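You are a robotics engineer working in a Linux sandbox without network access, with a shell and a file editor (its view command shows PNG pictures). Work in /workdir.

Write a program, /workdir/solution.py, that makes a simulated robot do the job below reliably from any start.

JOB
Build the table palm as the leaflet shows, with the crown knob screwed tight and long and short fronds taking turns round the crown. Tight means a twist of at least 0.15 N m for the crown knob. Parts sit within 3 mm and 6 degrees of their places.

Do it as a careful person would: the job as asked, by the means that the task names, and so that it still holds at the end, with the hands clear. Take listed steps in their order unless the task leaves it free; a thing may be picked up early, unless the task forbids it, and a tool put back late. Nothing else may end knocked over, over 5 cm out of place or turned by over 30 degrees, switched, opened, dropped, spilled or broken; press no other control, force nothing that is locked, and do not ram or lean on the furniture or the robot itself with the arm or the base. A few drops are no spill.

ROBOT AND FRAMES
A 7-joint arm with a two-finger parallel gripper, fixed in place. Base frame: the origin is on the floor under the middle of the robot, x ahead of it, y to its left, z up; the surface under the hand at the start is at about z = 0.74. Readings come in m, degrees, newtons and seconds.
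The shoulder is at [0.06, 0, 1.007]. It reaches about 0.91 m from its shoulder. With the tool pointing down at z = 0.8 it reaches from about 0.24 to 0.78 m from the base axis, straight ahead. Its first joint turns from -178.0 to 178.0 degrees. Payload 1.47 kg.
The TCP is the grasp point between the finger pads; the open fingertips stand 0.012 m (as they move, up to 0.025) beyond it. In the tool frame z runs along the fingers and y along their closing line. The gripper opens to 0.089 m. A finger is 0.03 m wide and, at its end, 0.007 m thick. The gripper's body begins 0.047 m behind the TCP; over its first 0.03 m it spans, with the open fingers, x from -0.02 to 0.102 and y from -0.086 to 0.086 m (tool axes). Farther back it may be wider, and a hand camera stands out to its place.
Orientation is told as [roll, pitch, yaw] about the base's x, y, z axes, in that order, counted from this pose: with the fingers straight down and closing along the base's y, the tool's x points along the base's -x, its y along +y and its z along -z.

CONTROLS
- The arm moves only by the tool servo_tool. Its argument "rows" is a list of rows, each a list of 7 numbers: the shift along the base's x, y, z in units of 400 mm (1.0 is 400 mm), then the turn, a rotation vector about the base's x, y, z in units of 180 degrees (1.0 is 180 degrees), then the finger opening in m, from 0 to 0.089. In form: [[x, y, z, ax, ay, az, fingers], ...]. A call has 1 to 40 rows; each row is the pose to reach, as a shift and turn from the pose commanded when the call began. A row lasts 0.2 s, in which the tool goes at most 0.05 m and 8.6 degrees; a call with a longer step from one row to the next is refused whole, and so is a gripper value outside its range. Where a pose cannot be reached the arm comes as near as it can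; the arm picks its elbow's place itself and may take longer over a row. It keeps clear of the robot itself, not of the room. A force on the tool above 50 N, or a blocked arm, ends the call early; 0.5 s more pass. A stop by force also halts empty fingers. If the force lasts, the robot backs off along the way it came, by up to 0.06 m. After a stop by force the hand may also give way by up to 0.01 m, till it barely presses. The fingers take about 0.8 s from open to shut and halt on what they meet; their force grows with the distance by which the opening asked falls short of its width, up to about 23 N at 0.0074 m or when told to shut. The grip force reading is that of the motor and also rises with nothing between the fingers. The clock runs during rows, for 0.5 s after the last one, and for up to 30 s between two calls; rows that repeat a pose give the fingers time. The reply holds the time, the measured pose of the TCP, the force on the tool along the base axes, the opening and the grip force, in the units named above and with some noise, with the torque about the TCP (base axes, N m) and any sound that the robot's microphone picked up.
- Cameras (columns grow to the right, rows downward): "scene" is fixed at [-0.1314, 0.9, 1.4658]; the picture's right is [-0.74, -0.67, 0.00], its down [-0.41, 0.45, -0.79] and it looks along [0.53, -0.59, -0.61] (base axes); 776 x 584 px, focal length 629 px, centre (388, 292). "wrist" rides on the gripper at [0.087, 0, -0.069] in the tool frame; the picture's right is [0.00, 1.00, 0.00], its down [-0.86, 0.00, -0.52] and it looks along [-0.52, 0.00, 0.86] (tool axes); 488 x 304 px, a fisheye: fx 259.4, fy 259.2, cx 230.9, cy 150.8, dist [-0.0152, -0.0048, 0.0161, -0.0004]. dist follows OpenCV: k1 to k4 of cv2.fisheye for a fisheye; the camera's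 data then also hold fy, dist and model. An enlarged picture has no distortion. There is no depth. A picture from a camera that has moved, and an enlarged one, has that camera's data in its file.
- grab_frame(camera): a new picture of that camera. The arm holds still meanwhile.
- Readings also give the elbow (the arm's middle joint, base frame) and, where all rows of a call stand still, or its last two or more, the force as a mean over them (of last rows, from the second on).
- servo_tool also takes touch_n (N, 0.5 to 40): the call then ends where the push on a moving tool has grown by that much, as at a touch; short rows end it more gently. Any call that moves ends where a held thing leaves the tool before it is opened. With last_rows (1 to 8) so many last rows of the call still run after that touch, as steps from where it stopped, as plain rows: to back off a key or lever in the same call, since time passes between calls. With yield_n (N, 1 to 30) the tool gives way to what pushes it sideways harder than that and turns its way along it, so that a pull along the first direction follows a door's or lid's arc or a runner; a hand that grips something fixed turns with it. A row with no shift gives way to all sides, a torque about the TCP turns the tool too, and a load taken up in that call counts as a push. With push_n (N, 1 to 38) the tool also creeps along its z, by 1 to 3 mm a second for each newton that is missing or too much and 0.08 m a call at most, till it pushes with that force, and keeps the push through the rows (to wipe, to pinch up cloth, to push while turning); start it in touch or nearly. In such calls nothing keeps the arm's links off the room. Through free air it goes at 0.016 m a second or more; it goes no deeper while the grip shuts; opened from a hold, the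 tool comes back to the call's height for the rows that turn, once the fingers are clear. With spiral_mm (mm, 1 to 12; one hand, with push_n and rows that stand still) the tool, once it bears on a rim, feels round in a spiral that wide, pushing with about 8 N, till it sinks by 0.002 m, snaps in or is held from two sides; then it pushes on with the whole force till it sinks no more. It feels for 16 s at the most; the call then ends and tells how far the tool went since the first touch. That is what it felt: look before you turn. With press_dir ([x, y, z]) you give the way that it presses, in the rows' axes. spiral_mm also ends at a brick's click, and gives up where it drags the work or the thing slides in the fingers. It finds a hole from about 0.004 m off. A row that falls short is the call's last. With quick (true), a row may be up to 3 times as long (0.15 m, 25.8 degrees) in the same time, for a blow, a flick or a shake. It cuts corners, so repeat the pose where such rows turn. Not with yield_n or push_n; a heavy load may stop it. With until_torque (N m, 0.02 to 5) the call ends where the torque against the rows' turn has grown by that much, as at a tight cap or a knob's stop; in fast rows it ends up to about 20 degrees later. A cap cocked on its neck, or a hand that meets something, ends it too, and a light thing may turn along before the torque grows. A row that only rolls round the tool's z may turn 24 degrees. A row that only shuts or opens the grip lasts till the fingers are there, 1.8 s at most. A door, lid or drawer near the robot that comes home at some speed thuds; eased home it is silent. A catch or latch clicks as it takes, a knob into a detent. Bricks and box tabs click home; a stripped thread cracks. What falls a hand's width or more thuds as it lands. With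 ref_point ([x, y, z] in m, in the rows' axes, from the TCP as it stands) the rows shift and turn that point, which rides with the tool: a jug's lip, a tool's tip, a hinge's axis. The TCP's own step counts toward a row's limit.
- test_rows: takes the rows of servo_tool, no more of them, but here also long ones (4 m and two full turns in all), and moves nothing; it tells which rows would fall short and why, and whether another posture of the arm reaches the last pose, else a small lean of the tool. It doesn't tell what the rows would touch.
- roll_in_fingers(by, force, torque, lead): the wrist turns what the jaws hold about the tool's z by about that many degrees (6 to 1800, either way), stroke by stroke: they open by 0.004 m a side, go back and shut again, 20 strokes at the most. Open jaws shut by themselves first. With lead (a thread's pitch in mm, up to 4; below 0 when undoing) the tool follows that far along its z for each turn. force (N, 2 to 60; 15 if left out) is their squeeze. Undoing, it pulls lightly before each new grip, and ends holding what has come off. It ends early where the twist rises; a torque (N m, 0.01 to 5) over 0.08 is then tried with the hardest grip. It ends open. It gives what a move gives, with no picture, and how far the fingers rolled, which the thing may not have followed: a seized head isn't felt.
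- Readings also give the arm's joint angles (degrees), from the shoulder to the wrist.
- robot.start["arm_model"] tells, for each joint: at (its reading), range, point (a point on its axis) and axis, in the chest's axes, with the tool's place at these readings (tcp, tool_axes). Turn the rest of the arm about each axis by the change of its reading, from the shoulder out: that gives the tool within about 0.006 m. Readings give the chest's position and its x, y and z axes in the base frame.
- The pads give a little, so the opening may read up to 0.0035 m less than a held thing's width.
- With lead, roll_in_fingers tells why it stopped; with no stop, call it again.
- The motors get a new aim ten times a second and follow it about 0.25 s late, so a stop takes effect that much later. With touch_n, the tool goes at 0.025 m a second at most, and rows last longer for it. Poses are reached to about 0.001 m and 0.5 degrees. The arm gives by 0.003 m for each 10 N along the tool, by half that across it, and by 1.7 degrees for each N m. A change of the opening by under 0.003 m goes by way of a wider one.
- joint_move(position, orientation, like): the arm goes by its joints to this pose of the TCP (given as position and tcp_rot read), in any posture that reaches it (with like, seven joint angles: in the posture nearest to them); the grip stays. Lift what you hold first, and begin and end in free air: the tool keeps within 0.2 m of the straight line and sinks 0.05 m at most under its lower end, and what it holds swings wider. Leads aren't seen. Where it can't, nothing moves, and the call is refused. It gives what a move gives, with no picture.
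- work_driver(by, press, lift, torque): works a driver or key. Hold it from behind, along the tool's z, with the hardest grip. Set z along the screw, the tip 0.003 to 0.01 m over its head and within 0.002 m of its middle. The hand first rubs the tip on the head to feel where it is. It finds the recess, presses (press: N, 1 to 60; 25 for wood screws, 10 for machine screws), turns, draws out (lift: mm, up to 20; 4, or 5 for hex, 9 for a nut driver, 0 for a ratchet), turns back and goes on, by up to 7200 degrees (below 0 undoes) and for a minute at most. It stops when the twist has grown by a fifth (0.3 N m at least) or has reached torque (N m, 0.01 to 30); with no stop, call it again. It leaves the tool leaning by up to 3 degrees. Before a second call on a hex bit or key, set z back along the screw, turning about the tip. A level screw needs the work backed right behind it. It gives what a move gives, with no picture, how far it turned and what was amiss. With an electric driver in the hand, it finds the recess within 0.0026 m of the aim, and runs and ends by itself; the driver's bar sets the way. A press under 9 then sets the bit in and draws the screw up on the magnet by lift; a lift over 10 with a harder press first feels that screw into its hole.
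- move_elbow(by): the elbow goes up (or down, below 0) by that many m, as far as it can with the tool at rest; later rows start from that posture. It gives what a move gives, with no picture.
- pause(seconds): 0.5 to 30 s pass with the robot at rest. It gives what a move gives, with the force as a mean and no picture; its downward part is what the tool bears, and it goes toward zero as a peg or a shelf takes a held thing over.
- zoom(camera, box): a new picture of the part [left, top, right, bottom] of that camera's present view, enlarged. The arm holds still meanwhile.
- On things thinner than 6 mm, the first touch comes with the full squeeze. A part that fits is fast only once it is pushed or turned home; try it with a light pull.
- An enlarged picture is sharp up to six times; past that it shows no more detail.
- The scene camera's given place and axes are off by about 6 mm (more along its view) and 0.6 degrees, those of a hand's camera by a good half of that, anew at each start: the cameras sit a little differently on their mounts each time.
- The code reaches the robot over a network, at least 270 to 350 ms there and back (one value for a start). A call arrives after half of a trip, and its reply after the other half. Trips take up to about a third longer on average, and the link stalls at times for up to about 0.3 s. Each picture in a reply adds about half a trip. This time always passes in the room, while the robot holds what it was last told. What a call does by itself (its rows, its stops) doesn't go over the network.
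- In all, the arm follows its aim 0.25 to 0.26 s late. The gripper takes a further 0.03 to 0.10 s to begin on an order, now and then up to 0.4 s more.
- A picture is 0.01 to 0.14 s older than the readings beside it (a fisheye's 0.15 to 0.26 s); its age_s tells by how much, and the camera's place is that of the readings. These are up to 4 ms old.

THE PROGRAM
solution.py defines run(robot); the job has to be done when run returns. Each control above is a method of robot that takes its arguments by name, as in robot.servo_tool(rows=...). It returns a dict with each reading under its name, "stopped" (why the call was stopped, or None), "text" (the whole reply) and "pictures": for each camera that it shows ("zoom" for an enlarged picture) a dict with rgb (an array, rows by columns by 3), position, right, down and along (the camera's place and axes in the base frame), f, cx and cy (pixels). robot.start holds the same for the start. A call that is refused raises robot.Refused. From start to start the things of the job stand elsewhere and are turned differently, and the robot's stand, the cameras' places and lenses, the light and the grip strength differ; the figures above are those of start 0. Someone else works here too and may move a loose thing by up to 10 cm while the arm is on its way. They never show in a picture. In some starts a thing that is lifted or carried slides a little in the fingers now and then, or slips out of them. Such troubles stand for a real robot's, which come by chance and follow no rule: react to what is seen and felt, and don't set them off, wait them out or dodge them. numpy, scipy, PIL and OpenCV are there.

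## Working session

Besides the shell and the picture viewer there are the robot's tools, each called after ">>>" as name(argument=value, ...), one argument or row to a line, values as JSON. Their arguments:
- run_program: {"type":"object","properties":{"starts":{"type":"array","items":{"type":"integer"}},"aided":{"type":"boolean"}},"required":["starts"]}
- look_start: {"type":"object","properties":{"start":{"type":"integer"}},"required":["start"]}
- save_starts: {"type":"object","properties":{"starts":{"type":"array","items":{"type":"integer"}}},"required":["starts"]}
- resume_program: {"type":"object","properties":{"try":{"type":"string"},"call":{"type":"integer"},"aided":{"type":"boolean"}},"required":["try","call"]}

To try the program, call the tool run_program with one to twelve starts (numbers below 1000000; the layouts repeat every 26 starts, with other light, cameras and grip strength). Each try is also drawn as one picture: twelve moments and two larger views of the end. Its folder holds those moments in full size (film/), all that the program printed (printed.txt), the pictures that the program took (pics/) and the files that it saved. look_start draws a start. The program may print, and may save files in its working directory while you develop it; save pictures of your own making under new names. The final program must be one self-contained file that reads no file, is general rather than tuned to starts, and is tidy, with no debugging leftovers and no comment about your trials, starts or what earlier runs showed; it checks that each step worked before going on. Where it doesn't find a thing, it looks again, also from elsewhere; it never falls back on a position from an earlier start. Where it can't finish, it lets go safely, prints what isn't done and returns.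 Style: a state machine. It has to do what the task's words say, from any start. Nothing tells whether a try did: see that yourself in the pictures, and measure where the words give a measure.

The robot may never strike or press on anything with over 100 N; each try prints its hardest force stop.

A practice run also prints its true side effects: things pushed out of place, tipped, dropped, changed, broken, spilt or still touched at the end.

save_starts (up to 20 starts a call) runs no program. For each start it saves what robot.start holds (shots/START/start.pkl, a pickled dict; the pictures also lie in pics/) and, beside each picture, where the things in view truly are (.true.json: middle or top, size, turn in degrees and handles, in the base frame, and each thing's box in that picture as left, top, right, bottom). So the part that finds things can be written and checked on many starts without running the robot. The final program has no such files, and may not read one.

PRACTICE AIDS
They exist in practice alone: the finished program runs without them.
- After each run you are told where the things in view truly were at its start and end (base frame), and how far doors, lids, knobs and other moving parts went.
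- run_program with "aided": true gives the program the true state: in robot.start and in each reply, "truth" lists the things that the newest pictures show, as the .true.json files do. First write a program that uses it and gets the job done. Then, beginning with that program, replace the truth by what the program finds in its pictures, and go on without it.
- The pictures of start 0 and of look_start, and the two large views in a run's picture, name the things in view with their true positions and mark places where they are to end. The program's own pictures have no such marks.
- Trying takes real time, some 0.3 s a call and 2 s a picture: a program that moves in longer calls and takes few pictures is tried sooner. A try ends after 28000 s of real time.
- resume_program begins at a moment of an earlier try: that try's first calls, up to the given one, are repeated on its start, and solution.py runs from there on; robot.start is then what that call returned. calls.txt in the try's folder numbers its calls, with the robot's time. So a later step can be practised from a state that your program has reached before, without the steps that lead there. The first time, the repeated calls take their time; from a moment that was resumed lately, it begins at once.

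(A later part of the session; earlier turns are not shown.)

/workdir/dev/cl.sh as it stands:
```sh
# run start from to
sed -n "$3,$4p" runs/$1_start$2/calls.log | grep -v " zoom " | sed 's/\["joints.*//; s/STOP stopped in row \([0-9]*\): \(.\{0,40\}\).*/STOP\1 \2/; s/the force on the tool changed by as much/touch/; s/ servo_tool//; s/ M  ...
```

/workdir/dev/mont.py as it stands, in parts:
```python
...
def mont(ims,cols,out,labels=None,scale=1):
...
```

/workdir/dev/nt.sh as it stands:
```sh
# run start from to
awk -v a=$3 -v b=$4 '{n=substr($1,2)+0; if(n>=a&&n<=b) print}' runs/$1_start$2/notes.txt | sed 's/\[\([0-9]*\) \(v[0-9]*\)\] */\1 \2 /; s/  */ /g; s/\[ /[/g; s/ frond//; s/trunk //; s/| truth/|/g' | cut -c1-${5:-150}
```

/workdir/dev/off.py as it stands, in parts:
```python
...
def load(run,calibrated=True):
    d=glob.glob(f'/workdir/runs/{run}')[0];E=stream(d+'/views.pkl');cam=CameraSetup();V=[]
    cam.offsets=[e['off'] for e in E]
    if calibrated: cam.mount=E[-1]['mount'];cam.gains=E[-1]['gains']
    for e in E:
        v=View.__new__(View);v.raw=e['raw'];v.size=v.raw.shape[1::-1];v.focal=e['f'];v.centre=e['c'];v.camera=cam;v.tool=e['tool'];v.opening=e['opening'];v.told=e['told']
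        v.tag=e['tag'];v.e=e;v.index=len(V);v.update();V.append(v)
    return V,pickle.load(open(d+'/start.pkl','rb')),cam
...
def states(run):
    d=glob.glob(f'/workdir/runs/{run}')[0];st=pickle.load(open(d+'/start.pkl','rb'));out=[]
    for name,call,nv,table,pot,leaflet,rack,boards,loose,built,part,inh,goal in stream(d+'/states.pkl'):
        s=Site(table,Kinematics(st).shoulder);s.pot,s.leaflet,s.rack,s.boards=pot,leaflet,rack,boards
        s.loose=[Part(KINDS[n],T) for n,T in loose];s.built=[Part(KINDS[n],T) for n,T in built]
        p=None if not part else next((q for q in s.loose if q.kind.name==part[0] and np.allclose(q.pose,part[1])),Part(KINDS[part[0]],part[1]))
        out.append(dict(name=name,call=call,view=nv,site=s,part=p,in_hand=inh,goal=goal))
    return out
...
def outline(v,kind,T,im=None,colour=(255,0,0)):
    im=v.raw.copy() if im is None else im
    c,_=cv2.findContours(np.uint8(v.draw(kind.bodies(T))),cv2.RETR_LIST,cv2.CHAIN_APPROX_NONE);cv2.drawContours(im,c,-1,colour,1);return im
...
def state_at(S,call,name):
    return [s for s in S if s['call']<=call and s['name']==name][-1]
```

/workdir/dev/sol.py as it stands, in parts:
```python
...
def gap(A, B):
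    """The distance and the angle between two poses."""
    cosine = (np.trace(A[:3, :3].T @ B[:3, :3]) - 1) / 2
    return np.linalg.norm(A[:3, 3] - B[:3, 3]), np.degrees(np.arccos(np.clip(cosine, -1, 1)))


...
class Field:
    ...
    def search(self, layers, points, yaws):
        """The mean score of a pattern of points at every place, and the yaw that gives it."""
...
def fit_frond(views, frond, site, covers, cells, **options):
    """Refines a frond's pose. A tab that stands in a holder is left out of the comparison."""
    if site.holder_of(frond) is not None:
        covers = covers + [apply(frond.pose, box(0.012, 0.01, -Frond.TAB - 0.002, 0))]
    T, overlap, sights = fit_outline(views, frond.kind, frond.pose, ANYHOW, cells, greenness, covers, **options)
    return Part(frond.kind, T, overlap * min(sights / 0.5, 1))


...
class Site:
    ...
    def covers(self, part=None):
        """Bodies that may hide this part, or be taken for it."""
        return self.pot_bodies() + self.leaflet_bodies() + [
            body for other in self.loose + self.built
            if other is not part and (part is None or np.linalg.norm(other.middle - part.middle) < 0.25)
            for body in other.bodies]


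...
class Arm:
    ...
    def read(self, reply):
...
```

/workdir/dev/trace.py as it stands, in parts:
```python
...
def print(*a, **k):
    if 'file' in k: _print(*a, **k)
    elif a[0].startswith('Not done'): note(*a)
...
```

```bash
cd /workdir; cat > dev/u1.py <<'E'
import sys;sys.path.insert(0,'/workdir/dev')
from off import *
ims=[];labels=[]
for s,c in [(26,696),(26,947),(28,723),(29,554),(32,135),(34,722),(35,678),(35,775)]:
    V,st,cam=load(f'017_start{s}');S=states(f'017_start{s}');e=state_at(S,c,'inspect');p=e['part']
    vs=V[e['view']:e['view']+2]
    tr=[t for v in vs for t in v.e['truth'] or [] if p.kind.name.split()[-1] in t['name']]
    t=min(tr,key=lambda t:np.linalg.norm(p.middle-t['centre']),default=None)
    print(s,c,p.kind.name,p.middle,None if t is None else (t['name'],t['centre'],t['yaw'],t['tilt']))
    if isinstance(p.kind,Frond):
        f=fit_frond(vs,p,e['site'],e['site'].covers(p),(0.003,0.0015,0.0007));print('   q',f.quality,gap(f.pose,p.pose))
    for v in vs:
        im=outline(v,p.kind,p.pose)
        if isinstance(p.kind,Frond): outline(v,p.kind,f.pose,im,(0,0,255))
        ims.append(im);labels.append(f'{s} {c}')
mont(ims,4,'dev/o.png',labels,0.6)
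E
python dev/u1.py; cat dev/mont.py
```

```text
26 696 long frond [0.3822 0.3817 0.7647] ('long frond', [0.361, 0.562, 0.76], -53.0, 64)
   q 0.0 (np.float64(0.024136853929674483), np.float64(38.764632688476055))
26 947 short frond [ 0.8797 -0.4148  0.8047] ('short frond', [0.411, -0.311, 0.75], -168.0, 70)
   q 0.03353124 (np.float64(0.027004771520279063), np.float64(18.07238912246976))
28 723 long frond [0.3782 0.3316 0.7646] ('long frond', [0.526, 0.244, 0.769], 146.0, 170)
   q 0.0 (np.float64(0.03780707879598795), np.float64(44.14744043324403))
29 554 long frond [ 0.4382 -0.1854  0.7752] ('short frond', [0.385, 0.129, 0.749], 130.0, 67)
   q 0.0 (np.float64(0.014439983188713059), np.float64(33.52700569462166))
32 135 trunk section [0.3079 0.3802 0.7535] ('trunk section', [0.473, 0.512, 0.761], 167.0, 0)
34 722 short frond [ 0.6941 -0.616   0.8416] ('short frond', [0.358, -0.209, 0.749], -109.0, 67)
   q 0.11182549 (np.float64(0.018249840622622526), np.float64(35.32049237389555))
35 678 long frond [ 0.5615 -0.2224  0.768 ] ('long frond', [0.54, -0.283, 0.768], -147.0, 160)
   q 0.092268355 (np.float64(0.006160097367630228), np.float64(57.2586600066613))
35 775 long frond [0.491  0.3866 0.7643] ('long frond', [0.464, 0.602, 0.761], -134.0, 71)
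   q 0.0 (np.float64(0.035739572698492164), np.float64(50.08513346556544))
import sys,numpy as np
from PIL import Image, ImageDraw
def mont(ims,cols,out,labels=None,scale=1):
    ims=[Image.fromarray(i) if isinstance(i,np.ndarray) else (Image.open(i) if isinstance(i,str) else i) for i in ims]
    if scale!=1: ims=[i.resize((int(i.width*scale),int(i.height*scale)),Image.LANCZOS) for i in ims]
    w=max(i.width for i in ims);h=max(i.height for i in ims);rows=-(-len(ims)//cols)
    M=Image.new('RGB',(w*cols,h*rows));d=ImageDraw.Draw(M)
    for k,i in enumerate(ims):
        M.paste(i,((k%cols)*w,(k//cols)*h))
        if labels: d.text(((k%cols)*w+3,(k//cols)*h+3),str(labels[k]),fill=(255,255,0))
    M.save(out)
if __name__=='__main__':
    fs=sys.argv[4:]; mont(fs,int(sys.argv[2]),sys.argv[1],[f.split('/')[-1][:-4] for f in fs],float(sys.argv[3]))
```

View /workdir/dev/o.png

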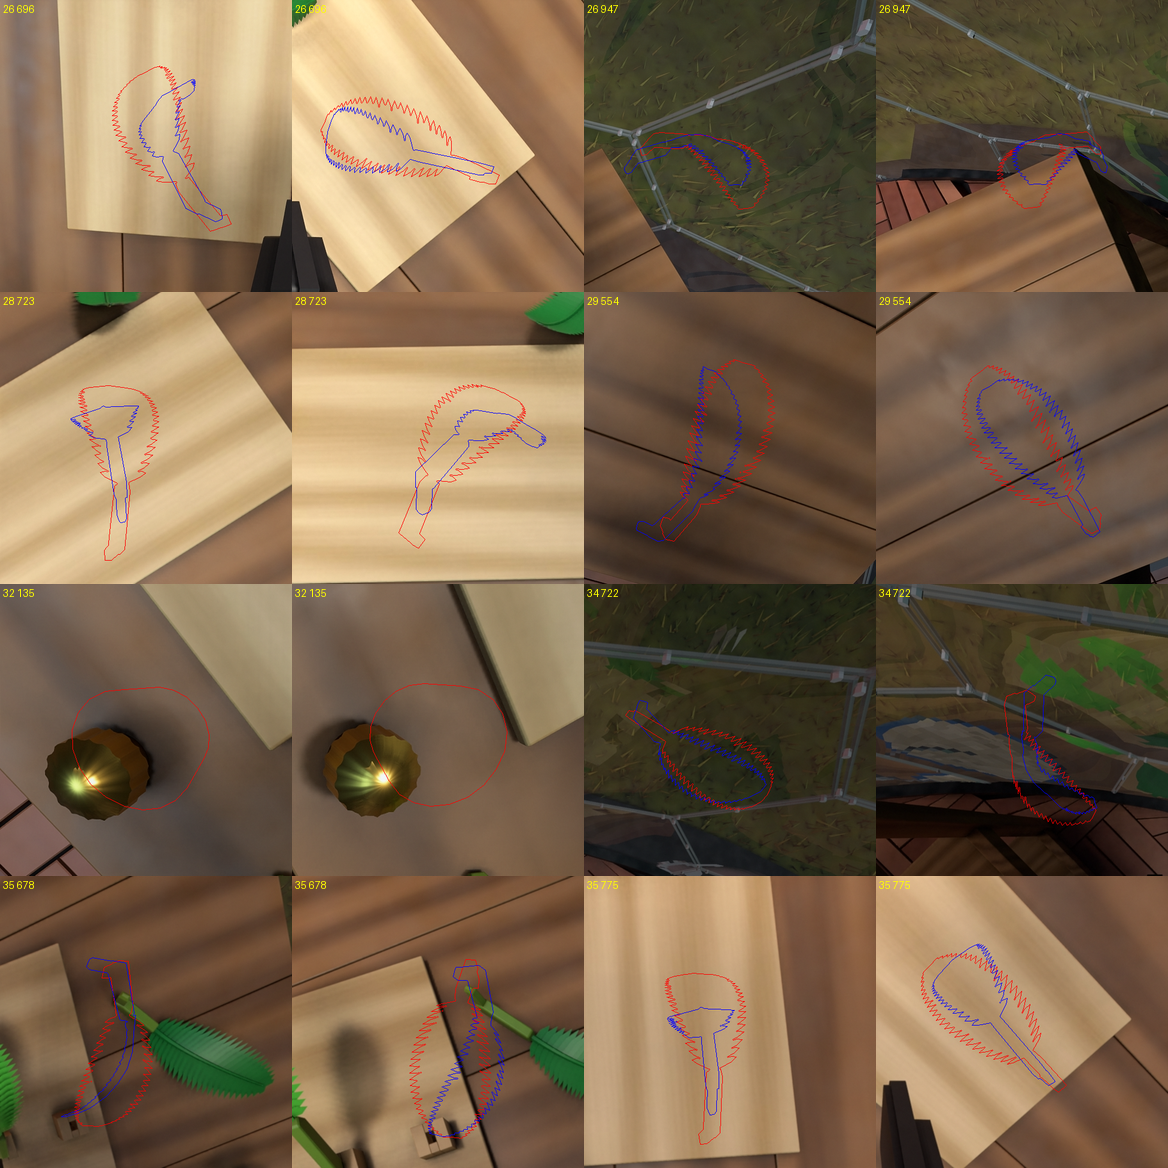

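```bash
cd /workdir; for d in runs/017_start*; do grep -A4 '>> turn_over' $d/notes.txt | grep -E 'turn_over|refit|!!' | sed "s|^|$(basename $d | cut -c10-) |" | cut -c1-150; done; bash dev/cl.sh 017 26 672 692
```

```text
26 [682 v114] >> turn_over long frond t 1300.8
26 [696 v116]    refit None
28 [708 v144] >> turn_over long frond t 1359.3
28 [723 v146]    refit None
28 [809 v166] >> turn_over long frond t 1559.4
28 [824 v168]    refit q0.95 moved 2.7 [336.  378.  766.7] yaw-30 tilt13.6 | truth d[ 0.6 -0.9 -0.5] yaw-30 tilt13
28 [1139 v232] >> turn_over short frond t 2142.4
28 [1153 v234]    refit q0.94 moved 2.8 [325.1 362.7 763.8] yaw-30 tilt42.7 | truth d[ 0.8 -1.3  0.2] yaw-30 tilt42
32 [734 v146] >> turn_over long frond t 1339.6
32 [749 v148]    refit q0.96 moved 3.8 [350.  457.2 767.2] yaw-0 tilt13.6 | truth d[0.9 0.1 0.1] yaw0 tilt13
32 [881 v156] >> turn_over long frond t 1563.4
32 [881 v156] !! turn_over Trouble there is no way to where the long frond is to go
32 [905 v159] >> turn_over long frond t 1606.4
32 [906 v159] !! turn_over Lost the part has slipped out of the fingers
35 [759 v136] >> turn_over long frond t 1341.6
35 [775 v138]    refit None
35 [978 v168] >> turn_over long frond t 1700.4
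35 [998 v170]    refit q0.95 moved 3.9 [419.5 437.  766.7] yaw-30 tilt13.5 | truth d[ 0.1 -0.9 -0.4] yaw-30 tilt13
672 pick {14} t 1284.9 [0.5692,-0.3308,0.8246] [7.7,-18.3,157.6] F [0.1,-0.8,-0.8] w 0.0237 0.1  
673 pick {1} t 1286.0 [0.5693,-0.331,0.8249] [7.7,-18.2,157.6] F [0.2,-0.05,0.3] w 0.0237 0.1  
675 pick {1} t 1288.8 [0.5655,-0.3315,0.8125] [7.3,-18.0,157.6] F [0.2,0.1,0.2] w 0.0237 0.0  
676 pick {9,t4} t 1291.4 [0.5499,-0.3299,0.7727] [7.2,-18.0,157.6] F [-0.3,0.0,0.7] w 0.0237 0.1  
677 pick {2} t 1292.7 [0.55,-0.3301,0.7732] [7.3,-18.0,157.6] F [0.4,0.2,-1.3] w 0.0237 0.1  
678 pick {2} t 1294.0 [0.5499,-0.3301,0.7732] [7.3,-18.0,157.6] F [0.6,0.7,0.7] w 0.0237 0.2  
679 pick {2} t 1295.6 [0.5506,-0.33,0.7733] [7.3,-18.0,157.6] F [0.1,-0.03,0.01] w 0.0081 28.0  
680 lift {1} t 1297.0 [0.5502,-0.3298,0.7768] [7.3,-18.0,157.6] F [0.0,0.9,0.5] w 0.0081 28.5  
681 lift {5} t 1299.6 [0.5509,-0.3303,0.8001] [7.3,-18.0,157.6] F [0.0,-0.6,0.1] w 0.0081 28.2  
682 lift {1} t 1300.8 [0.5503,-0.3297,0.824] [7.3,-18.0,157.6] F [-0.1,-0.3,0.3] w 0.0081 27.5  
683 turn_over {40} t 1310.3 [0.3582,0.4226,0.9033] [-0.8,85.2,-61.1] F [0.3,-0.5,-0.4] w 0.0081 27.4  
684 turn_over {1} t 1311.4 [0.3584,0.4246,0.8745] [0.2,85.3,-59.5] F [-0.5,0.2,-0.1] w 0.0081 27.6  
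685 turn_over {2} t 1313.2 [0.3581,0.4245,0.8745] [-0.4,85.2,-60.2] F [-0.04,-0.02,-0.05] w 0.0073 0.1  
686 turn_over {4,t2} t 1314.9 [0.3576,0.4227,0.8595] [-0.2,85.3,-60.0] F [-0.2,0.0,0.6] w 0.0073 0.0  
687 turn_over {25} t 1321.0 [0.4128,0.3288,0.7968] [0.2,25.3,-59.8] F [0.4,-0.5,0.3] w 0.0073 0.1  
688 turn_over {2} t 1322.5 [0.4127,0.3297,0.7967] [0.1,25.0,-59.8] F [0.01,-0.25,0.22] w 0.0194 0.1  
689 turn_over {3} t 1324.0 [0.413,0.3288,0.8165] [0.2,25.0,-59.8] F [-0.2,0.7,-0.1] w 0.0194 0.0  
690 turn_over {1} t 1325.0 [0.4124,0.3289,0.8517] [0.1,25.0,-59.9] F [0.6,0.1,-1.2] w 0.0194 0.0  
691 inspect {13} t 1329.1 [0.4972,0.3671,0.9234] [-0.1,21.4,-85.3] F [0.2,-0.9,-0.7] w 0.0194 0.1  
692 inspect {1} t 1330.1 [0.4973,0.367,0.9234] [0.0,21.4,-85.3] F [0.07,0.1,-0.14] w 0.0194 0.1  
```

```bash
cd /workdir; for d in runs/017_start* runs/016_start*; do grep -E ' ease ' $d/notes.txt | sed "s|^|$(basename $d) |" | cut -c1-150; done | awk '{print $1,$2,$5,$6,$7}' | tr '\n' ';'; echo; bash dev/cl.sh 017 28 706 715;  bash dev/cl.sh 017 28 808 816; bash dev/cl.sh 017 35 758 766; cat dev/x_ease.py
```

```text
017_start26 [685 0.0081 0.0073 0.1;017_start28 [587 0.0079 0.0079 4.7;017_start28 [712 0.0082 0.0069 0.0;017_start28 [812 0.008 0.008 4.7;017_start28 [1142 0.008 0.008 5.0;017_start29 [536 0.008 0.008 4.9;017_start32 [656 0.0081 0.0081 3.8;017_start32 [737 0.008 0.008 3.0;017_start35 [762 0.0081 0.0068 0.0;017_start35 [982 0.0079 0.0079 4.9;
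706 lift {1} t 1356.4 [0.4793,-0.3621,0.7771] [-12.4,-34.6,-13.0] F [-0.3,0.3,-0.2] w 0.0082 28.2  
707 lift {5} t 1358.3 [0.4791,-0.3622,0.8003] [-12.4,-34.6,-13.0] F [-0.5,-0.3,-0.4] w 0.0082 28.0  
708 lift {1} t 1359.3 [0.4794,-0.3618,0.8256] [-12.4,-34.6,-13.0] F [0.2,0.7,1.3] w 0.0082 27.7  
709 turn_over {40} t 1368.7 [0.3932,0.3404,0.9417] [-0.7,85.4,149.9] F [0.5,-0.6,-0.1] w 0.0082 28.0  
710 turn_over {3} t 1370.2 [0.3877,0.3258,0.8933] [-3.6,85.2,146.4] F [0.9,1.4,-0.2] w 0.0082 27.6  
711 turn_over {1} t 1371.3 [0.3887,0.3267,0.8697] [3.2,85.4,153.3] F [0.5,-0.3,0.1] w 0.0082 27.7  
712 turn_over {2} t 1373.1 [0.3887,0.3259,0.869] [4.2,85.4,154.2] F [0.04,-0.06,0.08] w 0.0069 0.0  
713 turn_over {5,t2} t 1374.9 [0.3895,0.3257,0.8489] [-3.9,85.2,146.1] F [0.3,0.1,-0.5] w 0.0069 0.0  
714 turn_over {25} t 1380.8 [0.3254,0.361,0.7943] [0.0,25.2,150.2] F [-0.1,-0.4,0.9] w 0.0069 0.0  
715 turn_over {2} t 1382.2 [0.3257,0.3606,0.794] [0.1,25.2,150.1] F [0.04,0.04,-0.03] w 0.0188 0.0  
808 lift {5} t 1558.3 [0.4163,0.2128,0.8126] [10.1,-35.5,93.4] F [0.0,0.5,0.0] w 0.008 28.0  
809 lift {1} t 1559.4 [0.415,0.2132,0.8375] [10.0,-35.4,93.4] F [-0.2,-0.6,-0.1] w 0.008 27.7  
810 turn_over {33} t 1567.1 [0.4055,0.3399,0.9011] [1.5,75.3,151.7] F [0.0,0.1,0.6] w 0.008 27.9  
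811 turn_over {1} t 1568.1 [0.406,0.339,0.8761] [-1.2,75.4,149.0] F [-0.3,-0.3,-0.6] w 0.008 28.1  
812 turn_over {2} t 1569.4 [0.4058,0.3389,0.876] [-1.0,75.3,149.3] F [0.25,0.26,-0.29] w 0.008 4.7  
813 turn_over {5,t2} t 1571.6 [0.405,0.338,0.862] [0.7,75.2,150.3] F [0.1,-0.2,0.7] w 0.008 4.6 STOP5 touch
814 turn_over {1,t2} t 1572.9 [0.4052,0.3376,0.8617] [-0.6,75.3,149.3] F [0.5,0.1,-0.1] w 0.008 5.3 STOP1 touch
815 turn_over {25} t 1578.7 [0.3461,0.3729,0.7972] [0.1,25.4,150.0] F [2.6,-0.8,5.7] w 0.008 4.7  
816 turn_over {2} t 1580.6 [0.3456,0.373,0.7971] [0.1,25.3,150.0] F [-0.16,0.04,0.14] w 0.0199 0.0  
758 lift {5} t 1340.5 [0.5897,-0.2494,0.7991] [8.4,-38.3,-149.8] F [0.2,-0.1,-0.3] w 0.0081 27.3  
759 lift {1} t 1341.6 [0.5884,-0.2498,0.8243] [8.4,-38.3,-149.8] F [-0.8,-0.2,-0.3] w 0.0081 28.0  
760 turn_over {36} t 1350.1 [0.492,0.3932,0.899] [-0.8,85.4,-90.7] F [-0.9,-0.5,-0.6] w 0.0081 27.8  
761 turn_over {1} t 1351.2 [0.4936,0.3927,0.8755] [-0.3,85.5,-90.2] F [0.4,-0.1,-0.8] w 0.0081 28.2  
762 turn_over {2} t 1352.9 [0.4931,0.3928,0.8755] [-0.6,85.4,-90.5] F [-0.21,-0.04,0.13] w 0.0068 0.0  
763 turn_over {5,t2} t 1354.8 [0.4907,0.3945,0.8552] [-0.5,85.4,-90.4] F [1.1,0.5,0.0] w 0.0068 0.1  
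764 turn_over {25} t 1360.6 [0.4914,0.3221,0.7952] [0.2,24.8,-89.9] F [0.4,-0.3,0.7] w 0.0068 0.0  
765 turn_over {2} t 1362.0 [0.4908,0.3231,0.7957] [0.3,24.8,-89.7] F [0.01,-0.09,0.03] w 0.0188 0.1  
766 turn_over {3} t 1363.4 [0.491,0.3249,0.8132] [0.4,24.8,-89.7] F [-0.3,0.8,-0.8] w 0.0188 0.1  
# ---- harness: easing the grip, and shutting on a lying frond
def _choose(self):
    site = self.site
    parts = [p for p in site.loose if p.kind is LONG and p.pose[2, 2] > 0.9]
    if getattr(self, 'over', 0): return None
    self.part = min(parts, key=lambda p: p.pose[2, 2]); note('>> choose', self.part.kind.name, _short(self.part.pose))
    self.passed_over = [self.part]
    return self.inspect
_choose.__name__ = 'choose'; Job.choose = _choose
Planner.to_plant = lambda self: None
_lift = Job.lift
def _l(self):
    arm = self.arm; self.over = 1; load = arm.load; W = []
    if self.site.holder_of(self.part) is None:
        for i in range(8):
            arm.load = None; arm.grip(0.024); arm.grip(0.0); W.append(arm.width)
        note('   shut', W); arm.load = load
    _lift(self); out = []
    for i in range(14):
        t = arm.reply['time']; w = arm.width; arm.grip(w - 0.0015); out.append((round(arm.reply['time'] - t, 1), arm.width, arm.reply['grasp_force']))
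        note('   easy', w, out[-1]); arm.grip(0.0)
    arm.shoot(apply(arm.tool @ self.in_hand, LONG.middle), 0.1); T = arm.tool @ self.in_hand
    note('   after', _truth_near('long frond', apply(T, LONG.middle)))
    for i in range(6):
        w = arm.width; arm.grip(w - 0.005); a = arm.reply['grasp_force']; t = arm.reply['time']; arm.grip(w - 0.0018); note('   two', w, a, round(arm.reply['time'] - t, 1), arm.width, arm.reply['grasp_force']); arm.grip(0.0)
    return None
_l.__name__ = 'lift'; Job.lift = _l
Job.PATIENCE = 0
```

```bash
cd /workdir; for d in runs/01[3-7]_start*; do s=$(basename $d); for c in $(grep -E ' ease ' $d/notes.txt 2>/dev/null| sed 's/\[\([0-9]*\) .*/\1/'); do sed -n "$((c-1)),${c}p" $d/calls.log | python -c "
import sys,re
L=sys.stdin.read().split('\n')
g=lambda l:re.search(r't ([\d.]+) (\[.*?\]) (\[.*?\]) F (\[.*?\]) M (\[.*?\]) w (\S+) (\S+)',l)
a,b=g(L[0]),g(L[1])
print('$s',$c,L[1].split()[1],round(float(b[1])-float(a[1]),1),b[3],a[6],a[7],b[6],b[7],b[4])"; done; done; grep -h easy runs/016*/notes.txt | awk '{print $4,$5,$6,$7}' | tr '\n' ';'; grep -h two runs/016*/notes.txt | cut -d' ' -f6- | tr '\n' ';'
```

```text
015_start0 106 turn_over 1.3 [-1.3, 85.0, 118.6] 0.0079 23.0 0.0079 3.9 [0.24, -0.34, 0.53]
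015_start10 82 turn_over 1.2 [0.0, 85.6, 90.2] 0.0079 27.7 0.0079 5.3 [-0.08, 0.09, -0.07]
015_start2 90 turn_over 1.3 [-1.0, -85.3, 1.0] 0.0078 28.0 0.0078 5.0 [-0.2, 0.33, 0.22]
015_start4 99 park 1.4 [-42.7, -31.6, 116.1] 0.0122 27.6 0.0122 5.0 [0.17, -0.19, 0.49]
015_start6 87 turn_over 1.7 [-0.1, -65.3, 30.0] 0.0082 25.0 0.0067 0.0 [0.17, 0.05, -0.06]
015_start6 167 turn_over 1.7 [1.5, 85.2, -148.2] 0.0081 25.0 0.0071 0.1 [0.05, 0.18, 0.25]
015_start6 245 turn_over 1.2 [-1.9, 85.6, -121.8] 0.0081 24.7 0.0081 4.3 [-0.33, -0.33, 0.24]
015_start6 356 turn_over 1.3 [0.5, 85.3, -149.3] 0.0079 25.1 0.0079 4.0 [-0.04, 0.34, 0.46]
015_start9 95 turn_over 1.3 [0.3, -85.4, -0.3] 0.0079 20.4 0.0079 2.8 [-0.21, 0.45, 0.71]
017_start26 685 turn_over 1.8 [-0.4, 85.2, -60.2] 0.0081 27.6 0.0073 0.1 [-0.04, -0.02, -0.05]
017_start28 587 plant 1.3 [0.1, 5.6, -178.9] 0.0079 27.9 0.0079 4.7 [-1.19, 2.53, 0.55]
017_start28 712 turn_over 1.8 [4.2, 85.4, 154.2] 0.0082 27.7 0.0069 0.0 [0.04, -0.06, 0.08]
017_start28 812 turn_over 1.3 [-1.0, 75.3, 149.3] 0.008 28.1 0.008 4.7 [0.25, 0.26, -0.29]
017_start28 1142 turn_over 1.3 [-0.9, 82.2, 148.8] 0.008 28.4 0.008 5.0 [0.06, -0.09, -0.06]
017_start29 536 plant 1.2 [0.0, 10.2, -36.1] 0.008 28.3 0.008 4.9 [0.0, -0.19, 0.28]
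017_start32 656 plant 1.3 [-0.1, -10.4, 171.2] 0.0081 22.8 0.0081 3.8 [-2.18, 0.63, 1.27]
017_start32 737 turn_over 1.2 [1.1, 85.2, -179.2] 0.008 22.8 0.008 3.0 [-0.14, -0.06, -0.32]
017_start35 762 turn_over 1.7 [-0.6, 85.4, -90.5] 0.0081 28.2 0.0068 0.0 [-0.21, -0.04, 0.13]
017_start35 982 turn_over 1.3 [1.0, -85.4, -31.3] 0.0079 28.2 0.0079 4.9 [0.31, 0.38, 0.05]
0.008 (1.3, 0.008, 4.6);0.008 (1.2, 0.008, 4.8);0.008 (1.2, 0.008, 4.6);0.008 (1.2, 0.008, 4.4);0.008 (1.2, 0.008, 4.2);0.008 (1.2, 0.008, 5.0);0.008 (1.2, 0.008, 4.6);0.008 (1.2, 0.008, 4.4);0.008 (1.2, 0.008, 4.2);0.008 (1.3, 0.008, 4.7);0.008 (1.3, 0.008, 5.0);0.008 (1.2, 0.008, 4.9);0.008 (1.2, 0.008, 5.0);0.008 (1.2, 0.008, 4.5);0.0079 (1.3, 0.0079, 4.4);0.0079 (1.3, 0.0079, 4.9);0.0079 (1.3, 0.0079, 5.0);0.0079 (1.3, 0.0079, 4.8);0.0079 (1.2, 0.0079, 4.4);0.0079 (1.3, 0.0079, 4.4);0.0079 (1.3, 0.0079, 4.6);0.0079 (1.2, 0.0079, 4.5);0.0079 (1.4, 0.0079, 5.0);0.0079 (1.4, 0.0079, 4.6);0.0079 (1.9, 0.0079, 4.2);0.0079 (1.3, 0.0079, 4.9);0.0079 (1.3, 0.0079, 4.2);0.0079 (1.3, 0.0079, 4.7);0.008 (1.2, 0.008, 4.7);0.008 (1.2, 0.008, 4.1);0.008 (1.2, 0.008, 4.4);0.008 (1.2, 0.008, 4.1);0.008 (1.2, 0.008, 4.0);0.008 (1.2, 0.008, 4.6);0.008 (1.7, 0.008, 4.5);0.008 (1.2, 0.008, 4.4);0.008 (1.2, 0.008, 4.1);0.008 (1.2, 0.008, 3.8);0.008 (1.2, 0.008, 4.1);0.008 (1.2, 0.008, 4.5);0.008 (1.2, 0.008, 3.7);0.008 (1.2, 0.008, 3.7);two 0.008 17.2 1.2 0.008 4.0;two 0.008 16.9 1.2 0.008 3.3;two 0.008 17.7 1.2 0.008 3.9;two 0.008 16.8 1.1 0.008 4.1;two 0.008 17.9 1.4 0.008 4.7;two 0.008 17.3 1.2 0.008 4.3;two 0.0079 17.0 1.2 0.0079 6.7;two 0.0079 17.3 1.3 0.0079 6.8;two 0.0079 17.6 1.3 0.0079 6.9;two 0.0079 17.6 1.3 0.0079 7.0;two 0.0079 17.5 1.3 0.0079 6.6;two 0.0079 17.4 1.3 0.0079 6.4;two 0.008 15.8 1.2 0.008 6.0;two 0.008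 15.2 1.2 0.008 5.4;two 0.008 15.0 1.2 0.008 6.1;two 0.008 15.2 1.3 0.008 6.3;two 0.008 15.3 1.2 0.008 5.4;two 0.008 15.6 1.2 0.008 6.2;
```

```bash
cd /workdir; for d in runs/01[5-7]_start*; do s=$(basename $d); grep -E 'plan turn_over|width| ease ' $d/notes.txt 2>/dev/null | grep -A2 'plan turn_over' | grep -v '^--' | sed 's/\[[0-9]* v[0-9]*\] *//; s/goal.*//; s/  */ /g' | tr '\n' ' ' | sed "s/plan turn_over/\n$s/g"; done | cut -c1-170; echo
```

```text
015_start0 cost 5.7 tilt 20/85 tip [12. 0. 16.] x [-1. 0. -0.]  width 0.0079 ease 0.0079 0.0079 3.9 [ 0.24 -0.34 0.53] 
015_start10 cost 7.6 tilt 27/85 tip [12. 0. 16.] x [-1. 0. 0.2]  width 0.0079 ease 0.0079 0.0079 5.3 [-0.08 0.09 -0.07] 
015_start2 cost 10.3 tilt 37/85 tip [20. 0. 16.] x [ 0.9 0. -0.3]  width 0.0078 ease 0.0078 0.0078 5.0 [-0.2 0.33 0.22] 
015_start6 cost 14.2 tilt 59/65 tip [16. 0. 9.] x [ 0.8 0. -0.6]  width 0.0082 ease 0.0082 0.0067 0.0 [ 0.17 0.05 -0.06] 
015_start6 cost 3.4 tilt 10/85 tip [12. 0. 20.] x [-1. 0. -0.]  width 0.0081 ease 0.0081 0.0071 0.1 [0.05 0.18 0.25] 
015_start6 cost 12.9 tilt 37/85 tip [ 9. 0. 12.] x [-0.9 -0. 0.3]  width 0.0081 ease 0.0081 0.0081 4.3 [-0.33 -0.33 0.24] 
015_start6 cost 16.5 tilt 29/85 tip [12. 0. 12.] x [-1. 0. 0.2]  width 0.0079 ease 0.0079 0.0079 4.0 [-0.04 0.34 0.46] 
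015_start9 cost 11.6 tilt 20/85 tip [12. 0. 16.] x [1. 0. 0.]  width 0.0079 ease 0.0079 0.0079 2.8 [-0.21 0.45 0.71] 
017_start26 cost 5.4 tilt 20/85 tip [12. 0. 16.] x [-1. 0. -0.]  width 0.0081 ease 0.0081 0.0073 0.1 [-0.04 -0.02 -0.05] 
017_start28 cost 9.5 tilt 36/85 tip [20. 0. 16.] x [-0.9 -0. 0.3]  width 0.0082 ease 0.0082 0.0069 0.0 [ 0.04 -0.06 0.08] 
017_start28 cost 3.9 tilt 37/75 tip [16. 0. 20.] x [-0.9 0. 0.5]  width 0.008 ease 0.008 0.008 4.7 [ 0.25 0.26 -0.29] 
017_start28 cost 8.5 tilt 26/82 tip [ 9. 0. 20.] x [-1. 0. -0.2]  width 0.008 ease 0.008 0.008 5.0 [ 0.06 -0.09 -0.06] 
017_start32 cost 7.8 tilt 37/85 tip [20. 0. 16.] x [-0.9 -0. 0.3]  width 0.008 ease 0.008 0.008 3.0 [-0.14 -0.06 -0.32] 
017_start32 cost 12.2 tilt 59/65 tip [16. 0. 9.] x [ 0.8 0. -0.6]  width 0.0079 
017_start32 cost 15.0 tilt 39/85 tip [12. 0. 12.] x [-0.9 -0. 0.3]  width 0.0079 
017_start35 cost 10.6 tilt 39/85 tip [12. 0. 12.] x [-0.9 -0. 0.3]  width 0.0081 ease 0.0081 0.0068 0.0 [-0.21 -0.04 0.13] 
017_start35 cost 14.2 tilt 20/85 tip [16. 0. 16.] x [1. 0. 0.]  width 0.0079 ease 0.0079 0.0079 4.9 [0.31 0.38 0.05] 
```

```bash
cd /workdir; bash dev/nt.sh 017 34 300 440 130 | grep -v '>> \(choose\|lift\|recover\)' | cut -c1-130 | head -50; bash dev/cl.sh 017 34 322 340 150
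```

```text
303 v66 press 3 part at [518.3 236.6 962.1] off [0.1 -0.2 14. ] F [-0.3 -0.3 0.3]
307 v66 press 3 part at [516.7 234.2 962.1] off [0.5 -0.2 14. ] F [0.5 0.2 0.2]
313 v66 press 3 part at [516.1 238.9 962. ] off [0.1 0.1 13.9] F [-0.5 0.2 0.1]
319 v66 press 3 part at [513.8 234.6 962. ] off [-0.1 0.2 13.9] F [0.3 -0.8 0.3]
323 v66 press 3 part at [513.9 238.9 961.9] off [-0.1 -0. 13.8] F [-0.3 0.3 0.1]
329 v66 press 3 part at [518.2 234.3 962. ] off [-0.1 -0.1 13.9] F [-0.4 -0.3 1. ]
335 v66 press 3 part at [518.1 239.4 961.8] off [-0.2 0.7 13.7] F [0.1 -0.2 0.7]
341 v66 press 3 part at [511.4 236.6 961.9] off [-0.2 -0.2 13.8] F [0.6 0. 1.2]
347 v66 press 3 part at [520.4 236.6 961.6] off [-0.2 -0. 13.5] F [-0.1 -0.2 0.6]
353 v66 press 3 part at [511.8 234.3 962.1] off [0.2 -0.2 14. ] F [-0.8 0. 0.3]
359 v66 press 3 part at [511.5 238.8 962. ] off [-0.3 -0.1 13.9] F [-0.1 -0.3 0.5]
363 v66 press 3 part at [520.8 234.5 961.7] off [0.4 -0. 13.6] F [-1. 0.2 -0.1]
369 v66 press 3 part at [520.3 238.9 961.7] off [-0.1 -0. 13.6] F [-0.3 0.4 1. ]
375 v66 press 3 part at [515.9 232.2 961.8] off [-0.2 -0.1 13.7] F [0.4 -0.5 0.6]
379 v66 press 3 part at [516.2 241. 961.8] off [0.1 -0.1 13.7] F [-0.3 -0.7 0.7]
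384 v66 press 3 part at [514.5 232.8 961.9] off [0.6 0.5 13.8] F [0.4 -0.2 -0.1]
388 v66 press 3 part at [513.7 241.1 961.8] off [-0.2 -0. 13.7] F [-0.2 -1.1 0.3]
392 v66 press 3 part at [518.2 231.8 961.8] off [-0.1 -0.3 13.7] F [0.1 -0.9 0.9]
397 v66 press 3 part at [518.5 240.9 961.6] off [0.3 -0.2 13.5] F [-0.1 0.4 0.7]
398 v66 !! screw Lost the crown knob does not go in
398 v66 >> set_down crown knob t 634.0
402 v66 press 2 part at [311.3 391.4 748. ] off [0.2 -0.7 5.9] F [-0.5 -0.1 0.8]
405 v66 >> survey crown knob t 645.8
439 v77 pot [2. -1.5 0. ]
439 v77 >> map_table crown knob t 691.0
439 v77 map [('crowkn', 0.86), ('longfr', 0.91), ('longfr', 0.92), ('longfr', 0.92), ('longfr', 0.92), ('shorfr', 0.78), ('shorfr'
439 v77 >> inspect crown knob t 691.0
322 screw {7,t3} t 531.8 [0.5146,0.2391,0.995] [0.0,-0.2,179.5] F [-0.5,-0.5,-0.2] w 0.0257 27.4 STOP5 touch
323 screw {4,t3} t 533.2 [0.5142,0.2388,0.995] [-0.2,0.1,179.5] F [-0.3,0.3,0.1] w 0.0257 27.9 STOP2 touch
324 screw {2} t 534.4 [0.5144,0.2387,1.0074] [-0.2,0.1,179.5] F [0.0,-1.1,-0.4] w 0.0257 28.2  
325 screw {1} t 535.4 [0.5184,0.2341,1.0071] [-0.2,0.1,179.9] F [0.3,0.2,-0.5] w 0.0257 27.6  
326 screw {2} t 536.7 [0.5182,0.2344,1.007] [-0.2,0.1,179.9] F [0.6,-0.4,-1.7] w 0.0257 28.1  
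327 screw {2} t 537.9 [0.5189,0.2342,1.0072] [0.2,-0.2,179.4] F [-0.1,1.2,-1.4] w 0.0257 27.5  
328 screw {7,t3} t 539.9 [0.5191,0.2346,0.995] [0.2,-0.3,179.4] F [-0.4,-1.0,0.4] w 0.0257 28.1 STOP6 touch
329 screw {4,t3} t 541.2 [0.5186,0.2343,0.9951] [0.0,-0.1,179.5] F [-0.4,-0.3,1.0] w 0.0257 27.3 STOP2 touch
330 screw {2} t 542.4 [0.5186,0.2344,1.0067] [0.0,-0.1,179.5] F [0.1,0.8,-1.2] w 0.0257 27.8  
331 screw {1} t 543.6 [0.5191,0.239,1.0069] [-0.3,-0.4,180.0] F [-0.5,0.1,-1.0] w 0.0257 28.5  
332 screw {2} t 544.9 [0.5192,0.2388,1.007] [-0.3,-0.4,180.0] F [0.0,-1.3,-1.1] w 0.0257 27.6  
333 screw {2} t 546.1 [0.5191,0.239,1.0069] [0.0,0.0,179.5] F [-0.1,0.8,0.2] w 0.0257 27.8  
334 screw {7,t3} t 548.0 [0.5185,0.2396,0.9949] [0.0,-0.1,179.5] F [0.2,0.5,1.0] w 0.0257 27.5 STOP5 touch
335 screw {4,t3} t 549.3 [0.5185,0.2395,0.9949] [0.1,-0.1,179.5] F [0.1,-0.2,0.7] w 0.0257 28.4 STOP2 touch
336 screw {2} t 550.5 [0.5181,0.2393,1.0074] [0.0,0.0,179.5] F [0.1,-0.6,-0.6] w 0.0257 28.1  
337 screw {1} t 551.5 [0.5118,0.2361,1.0077] [-0.5,-0.1,179.8] F [-0.5,-0.4,-0.4] w 0.0257 27.8  
338 screw {2} t 552.8 [0.5118,0.2365,1.0075] [-0.4,-0.1,179.8] F [-0.3,0.2,0.9] w 0.0257 27.7  
339 screw {2} t 554.1 [0.5118,0.2365,1.0075] [-0.4,-0.1,179.8] F [0.3,-0.4,-0.8] w 0.0257 28.1  
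340 screw {7,t3} t 556.0 [0.5119,0.2365,0.995] [-0.4,-0.2,179.8] F [-0.6,-0.3,-0.1] w 0.0257 28.3 STOP5 touch
```

```bash
cd /workdir; bash dev/nt.sh 017 34 262 299 140; bash dev/nt.sh 017 34 440 475 140; echo 37; bash dev/nt.sh 017 37 315 365 140 | head -20; for s in 26 28 29 31 32 35; do echo $s; grep -A5 '>> screw' runs/017_start$s/notes.txt | grep -E 'press|inhand|pot' | cut -c1-130; done
```

```text
263 v60 >> check_crown t 447.0
266 v61 pot [-0.1 -0. 0. ]
266 v61 on_True 16 | d[-0.8 0.4 1.1] yaw-163 tilt0
266 v61 >> choose crown t 450.0
266 v61 >> inspect crown knob t 450.0
272 v63 refit q0.95 moved 0.3 [311.1 391.9 748.1] yaw0 tilt0.0
272 v63 >> pick crown knob t 459.9
272 v63 plan screw cost 2.6 tilt 0/0 tip [0. 0. 8.] x [1. 0. 0.] goal [516.2 236.4 962.1] yaw0 tilt0.0
275 v64 refit q0.94 moved 0.1 [311.2 392. 748.1] yaw0 tilt0.0
280 v64 width 0.0257
280 v64 >> lift crown knob t 474.6
283 v64 >> screw crown knob t 478.9
286 v65 pot [-0.1 0.3 0. ]
288 v66 inhand prior KEPT [0. 0. 0.] [0. 0. 0.] 
293 v66 press 3 part at [516.3 238.2 961.8] off [0.3 1.4 13.7] F [0.6 -0.6 -0.4]
298 v66 press 3 part at [513.6 236.1 962.2] off [-0.4 -0.5 14.1] F [-0.4 -0.1 0.3]
445 v79 refit q0.94 moved 0.6 [311.2 391.3 748.1] yaw0 tilt0.0
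445 v79 >> pick crown knob t 729.8
445 v79 plan screw cost 2.3 tilt 0/0 tip [0. 0. 8.] x [0.9 0.5 0. ] goal [516. 236.5 962.1] yaw0 tilt0.0
448 v80 refit q0.95 moved 0.1 [311.2 391.4 748.1] yaw0 tilt0.0
453 v80 width 0.0257
453 v80 >> lift crown knob t 745.3
456 v80 >> screw crown knob t 749.5
459 v81 pot [-0.2 -0. 0. ]
461 v82 inhand prior KEPT [0. 0. 0.] [0. 0. 0.] 
466 v82 press 3 part at [515.9 236.8 956.2] off [0.1 0.2 8.1] F [0.8 -0.7 0.6]
466 v82 >> tighten crown knob t 763.2
471 v82 >> check_knob crown knob t 923.9
474 v83 knobfit [-0.8 0.1 1.8] 0.89 1.0 
474 v83 >> measure_crown crown knob t 927.1
37
315 v75 pot [0.1 -0.1 0. ]
315 v75 on_True 16 | d[0.6 0.1 1.1] yaw-61 tilt0
315 v75 >> choose crown t 536.4
315 v75 >> inspect crown knob t 536.4
321 v77 refit q0.95 moved 1.4 [376.4 329.3 748.1] yaw0 tilt0.0
321 v77 >> pick crown knob t 546.4
321 v77 plan screw cost 2.2 tilt 0/0 tip [0. 0. 8.] x [1. 0. 0.] goal [454.6 95.1 962.1] yaw0 tilt0.0
324 v78 refit q0.95 moved 0.0 [376.4 329.2 748.1] yaw0 tilt0.0
328 v78 width 0.0254
328 v78 >> lift crown knob t 559.6
331 v78 >> screw crown knob t 563.8
334 v79 pot [-0.5 0.2 0. ]
336 v80 inhand prior KEPT [0. 0. 0.] [0. 0. 0.] 
339 v80 press 3 part at [455.1 95.3 962.3] off [0.9 -0. 14.2] F [-0.8 0.1 0.3]
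345 v80 press 3 part at [451.9 95.6 962.1] off [-0.2 0.3 14. ] F [-0.1 -0.3 0.9]
350 v80 press 3 part at [456.6 94.9 962.2] off [0.3 -0.5 14.1] F [0.3 0.2 -0.5]
355 v80 press 3 part at [454.6 93.2 962. ] off [0.4 0.1 13.9] F [-0.4 -1. 0.4]
360 v80 press 3 part at [454. 98.2 962.1] off [-0.3 0.6 14. ] F [-0.7 -0.2 0.3]
26
[308 v65]    pot [-0.2 -0.3  0. ]
[310 v66]    inhand prior  KEPT [0. 0. 0.] [0. 0. 0.] 
[315 v66]    press 3 part at [566.9 174.5 956. ] off [0.1 0.3 7.8] F [3.1 1.6 0.6]
28
[488 v111]    pot [ 0.9 -2.7  0. ]
[507 v115]    pot [0.3 0.3 0. ]
[509 v116]    inhand prior  KEPT [0. 0. 0.] [0. 0. 0.] 
[514 v116]    press 3 part at [578.5  67.1 961.8] off [ 1.2 -0.5 13.8] F [-0.2  0.2  0.2]
[518 v116]    press 3 part at [578.4  65.4 961.8] off [-0.  -0.3 13.8] F [-0.5 -0.3 -0.4]
[524 v116]    press 3 part at [576.9  68.9 955.6] off [ 0.8 -0.6  7.6] F [ 0.1  0.4 -0.5]
29
[339 v78]    pot [0.2 0.1 0. ]
[341 v79]    inhand prior  KEPT [0. 0. 0.] [0. 0. 0.] 
[346 v79]    press 3 part at [636.8 201.6 955.9] off [ 0.7 -0.   7.9] F [ 0.8 -0.3  1.2]
31
[292 v65]    pot [-0.1  0.3  0. ]
[294 v66]    inhand prior  KEPT [0. 0. 0.] [0. 0. 0.] 
[298 v66]    press 3 part at [463.2  83.7 956.5] off [0.4 0.1 7.9] F [-1.  -0.1  0.9]
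32
[406 v92]    pot [-0.3  0.3  0. ]
[408 v93]    inhand prior  KEPT [0. 0. 0.] [0. 0. 0.] 
[413 v93]    press 3 part at [483.9 251.6 955. ] off [ 0.4 -0.1  6.8] F [-0.2  0.6  0.9]
35
[478 v98]    pot [-0.   0.3  0. ]
[480 v99]    inhand prior  KEPT [0. 0. 0.] [0. 0. 0.] 
[485 v99]    press 3 part at [665.1 182.  954.9] off [-0.3  0.   7.1] F [-1.8  0.9  0.6]
```

```bash
cd /workdir; bash dev/nt.sh 017 26 318 476 135 | grep -v '>> \(choose\|lift\|recover\)' | head -36; bash dev/nt.sh 017 26 1360 1400 135 | grep -v '>> \(choose\|lift\|recover\)'| head -14
```

```text
320 v66 >> check_knob crown knob t 706.8
323 v67 knobfit [-0. 0.3 1.2] 0.86 1.0 
323 v67 >> measure_crown crown knob t 710.7
332 v70 crownfit (array([0.1, -0. , 0. ]), np.float64(-0.5), ' | d[-0.4 -0.1 0.2] yaw74 tilt0', 'my yaw', np.float64(-16.5))
332 v70 crown [566.6 173.9 928.2] yaw-16 tilt0.0 | d[-0.4 -0.1 0.2] yaw74 tilt0
332 v70 >> inspect long t 723.4
338 v72 refit q0.95 moved 2.5 [283.3 27.1 765.8] yaw-2 tilt3.4 | d[0.6 -0.4 -0.4] yaw-2 tilt3
338 v72 >> pick long t 734.2
338 v72 plan plant cost 10.6 tilt 3/0 tip [16. 0. 9.] x [1. 0. 0.] goal [586.1 168.1 950.2] yaw-16 tilt0.0
341 v73 refit q0.95 moved 0.2 [283.3 27.3 765.9] yaw-2 tilt3.4 | d[0.5 -0.2 -0.4] yaw-2 tilt3
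345 v73 width 0.0082
348 v73 weight 0.1
349 v73 >> plant long t 770.6
352 v74 crownfit (array([0.4, -0.6, 0. ]), np.float64(0.3), ' | d[0.1 -0.7 0.2] yaw74 tilt0', 'my yaw', np.float64(-16.2))
355 v75 inhand prior | d[0.8 -0.8 -0.7] yaw-16 tilt0 KEPT [0. 0. 0.] [0. 0. 0.] | d[0.8 -0.8 -0.7] yaw-16 tilt0
361 v75 press 3 part at [585.4 167.3 966.5] off [-0.8 -0.9 23.3] F [2.4 0.7 0.6]
365 v75 press 3 part at [583.3 168.7 967.6] off [-0.5 -0. 24.3] F [1.2 -1.1 0.4]
371 v75 press 3 part at [587.2 168. 965.3] off [-1.1 0.5 22.1] F [-1.3 -0.2 0.1]
377 v75 press 3 part at [585.7 166. 967.6] off [0.3 0. 24.4] F [-0.6 -0.5 0.1]
383 v75 press 3 part at [587.7 171.3 967.5] off [1.2 1.1 24.2] F [-0.8 -0.1 0.1]
389 v75 press 3 part at [584.1 166.9 967.6] off [0.6 0.2 24.4] F [-0.4 0.7 0.1]
395 v75 press 3 part at [585.2 171.5 967.6] off [0.5 0.8 24.4] F [-0.6 0.2 -0.6]
401 v75 press 3 part at [586.9 164.9 967.5] off [-0.8 -0.5 24.3] F [-0.2 0. 1.2]
405 v75 press 3 part at [589.2 169.8 967.5] off [0.5 0. 24.2] F [0.1 0.2 0.1]
411 v75 press 3 part at [583.1 168.5 967.4] off [1. -0.7 24.3] F [3.8 -0.4 0. ]
416 v75 press 3 part at [590.3 167.2 967.5] off [-0. 0.3 24.3] F [-0.4 -0.3 0.2]
423 v75 press 3 part at [582.5 166.7 967.5] off [1. -0.6 24.4] F [0.9 0. 0.7]
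430 v75 press 3 part at [583.2 171.1 967.6] off [0.6 -0.4 24.4] F [2.9 -0.8 -1.2]
436 v75 press 3 part at [590.4 165. 967.5] off [0.6 0.3 24.3] F [-0.2 -0.7 1. ]
440 v75 press 3 part at [591.3 168.8 967.6] off [0.3 -0.2 24.4] F [-0.1 -0.8 0.5]
446 v75 press 3 part at [585.5 163.6 967.6] off [0.6 -0.4 24.4] F [-0.1 -0.7 0.4]
451 v75 press 3 part at [587.3 172.7 967.6] off [-0.1 0.3 24.4] F [-0.2 -1.1 0.1]
457 v75 press 3 part at [583.4 164.2 967.7] off [0.8 -0.2 24.5] F [0.2 0.7 -0.2]
463 v75 press 3 part at [585.8 173.5 967.4] off [0.7 0.6 24.2] F [-0.1 0.3 0.1]
469 v75 press 3 part at [586.8 163.5 967.5] off [-0.4 0. 24.4] F [-0.8 -1.2 0.4]
475 v75 press 3 part at [590. 172.1 967.6] off [0.5 0.4 24.4] F [0.1 -1.2 1.1]
1360 v235 weight 0.05
1361 v235 >> plant short t 2499.1
1364 v236 crownfit None
1364 v236 knobfit [1.4 5.9 0. ] 0.9 0.73 
1367 v237 inhand prior | d[-0.8 -1. 0.6] yaw-152 tilt0 KEPT [0. 0. 0.] [0. 0. 0.] | d[-0.8 -1. 0.6] yaw-152 tilt0
1372 v237 press 3 part at [548.2 163.9 968.9] off [-0.1 0.1 25.7] F [0.8 0.4 -0.6]
1378 v237 press 3 part at [551.3 165. 968.9] off [1. 0.2 25.7] F [-0.5 0.6 0.1]
1382 v237 press 3 part at [546.7 162.6 969. ] off [0.2 -0.1 25.8] F [0.4 -1. 0.5]
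1386 v237 press 3 part at [546.3 165.4 968.8] off [-1.1 -0.2 25.6] F [-0.5 0.1 0.5]
1392 v237 press 3 part at [549.9 161.6 968.8] off [0.4 -0.2 25.6] F [-0.3 -0.8 0.6]
1398 v237 press 3 part at [549.4 167. 969.1] off [0. 0.3 25.9] F [-0.6 -0.4 0.8]
```

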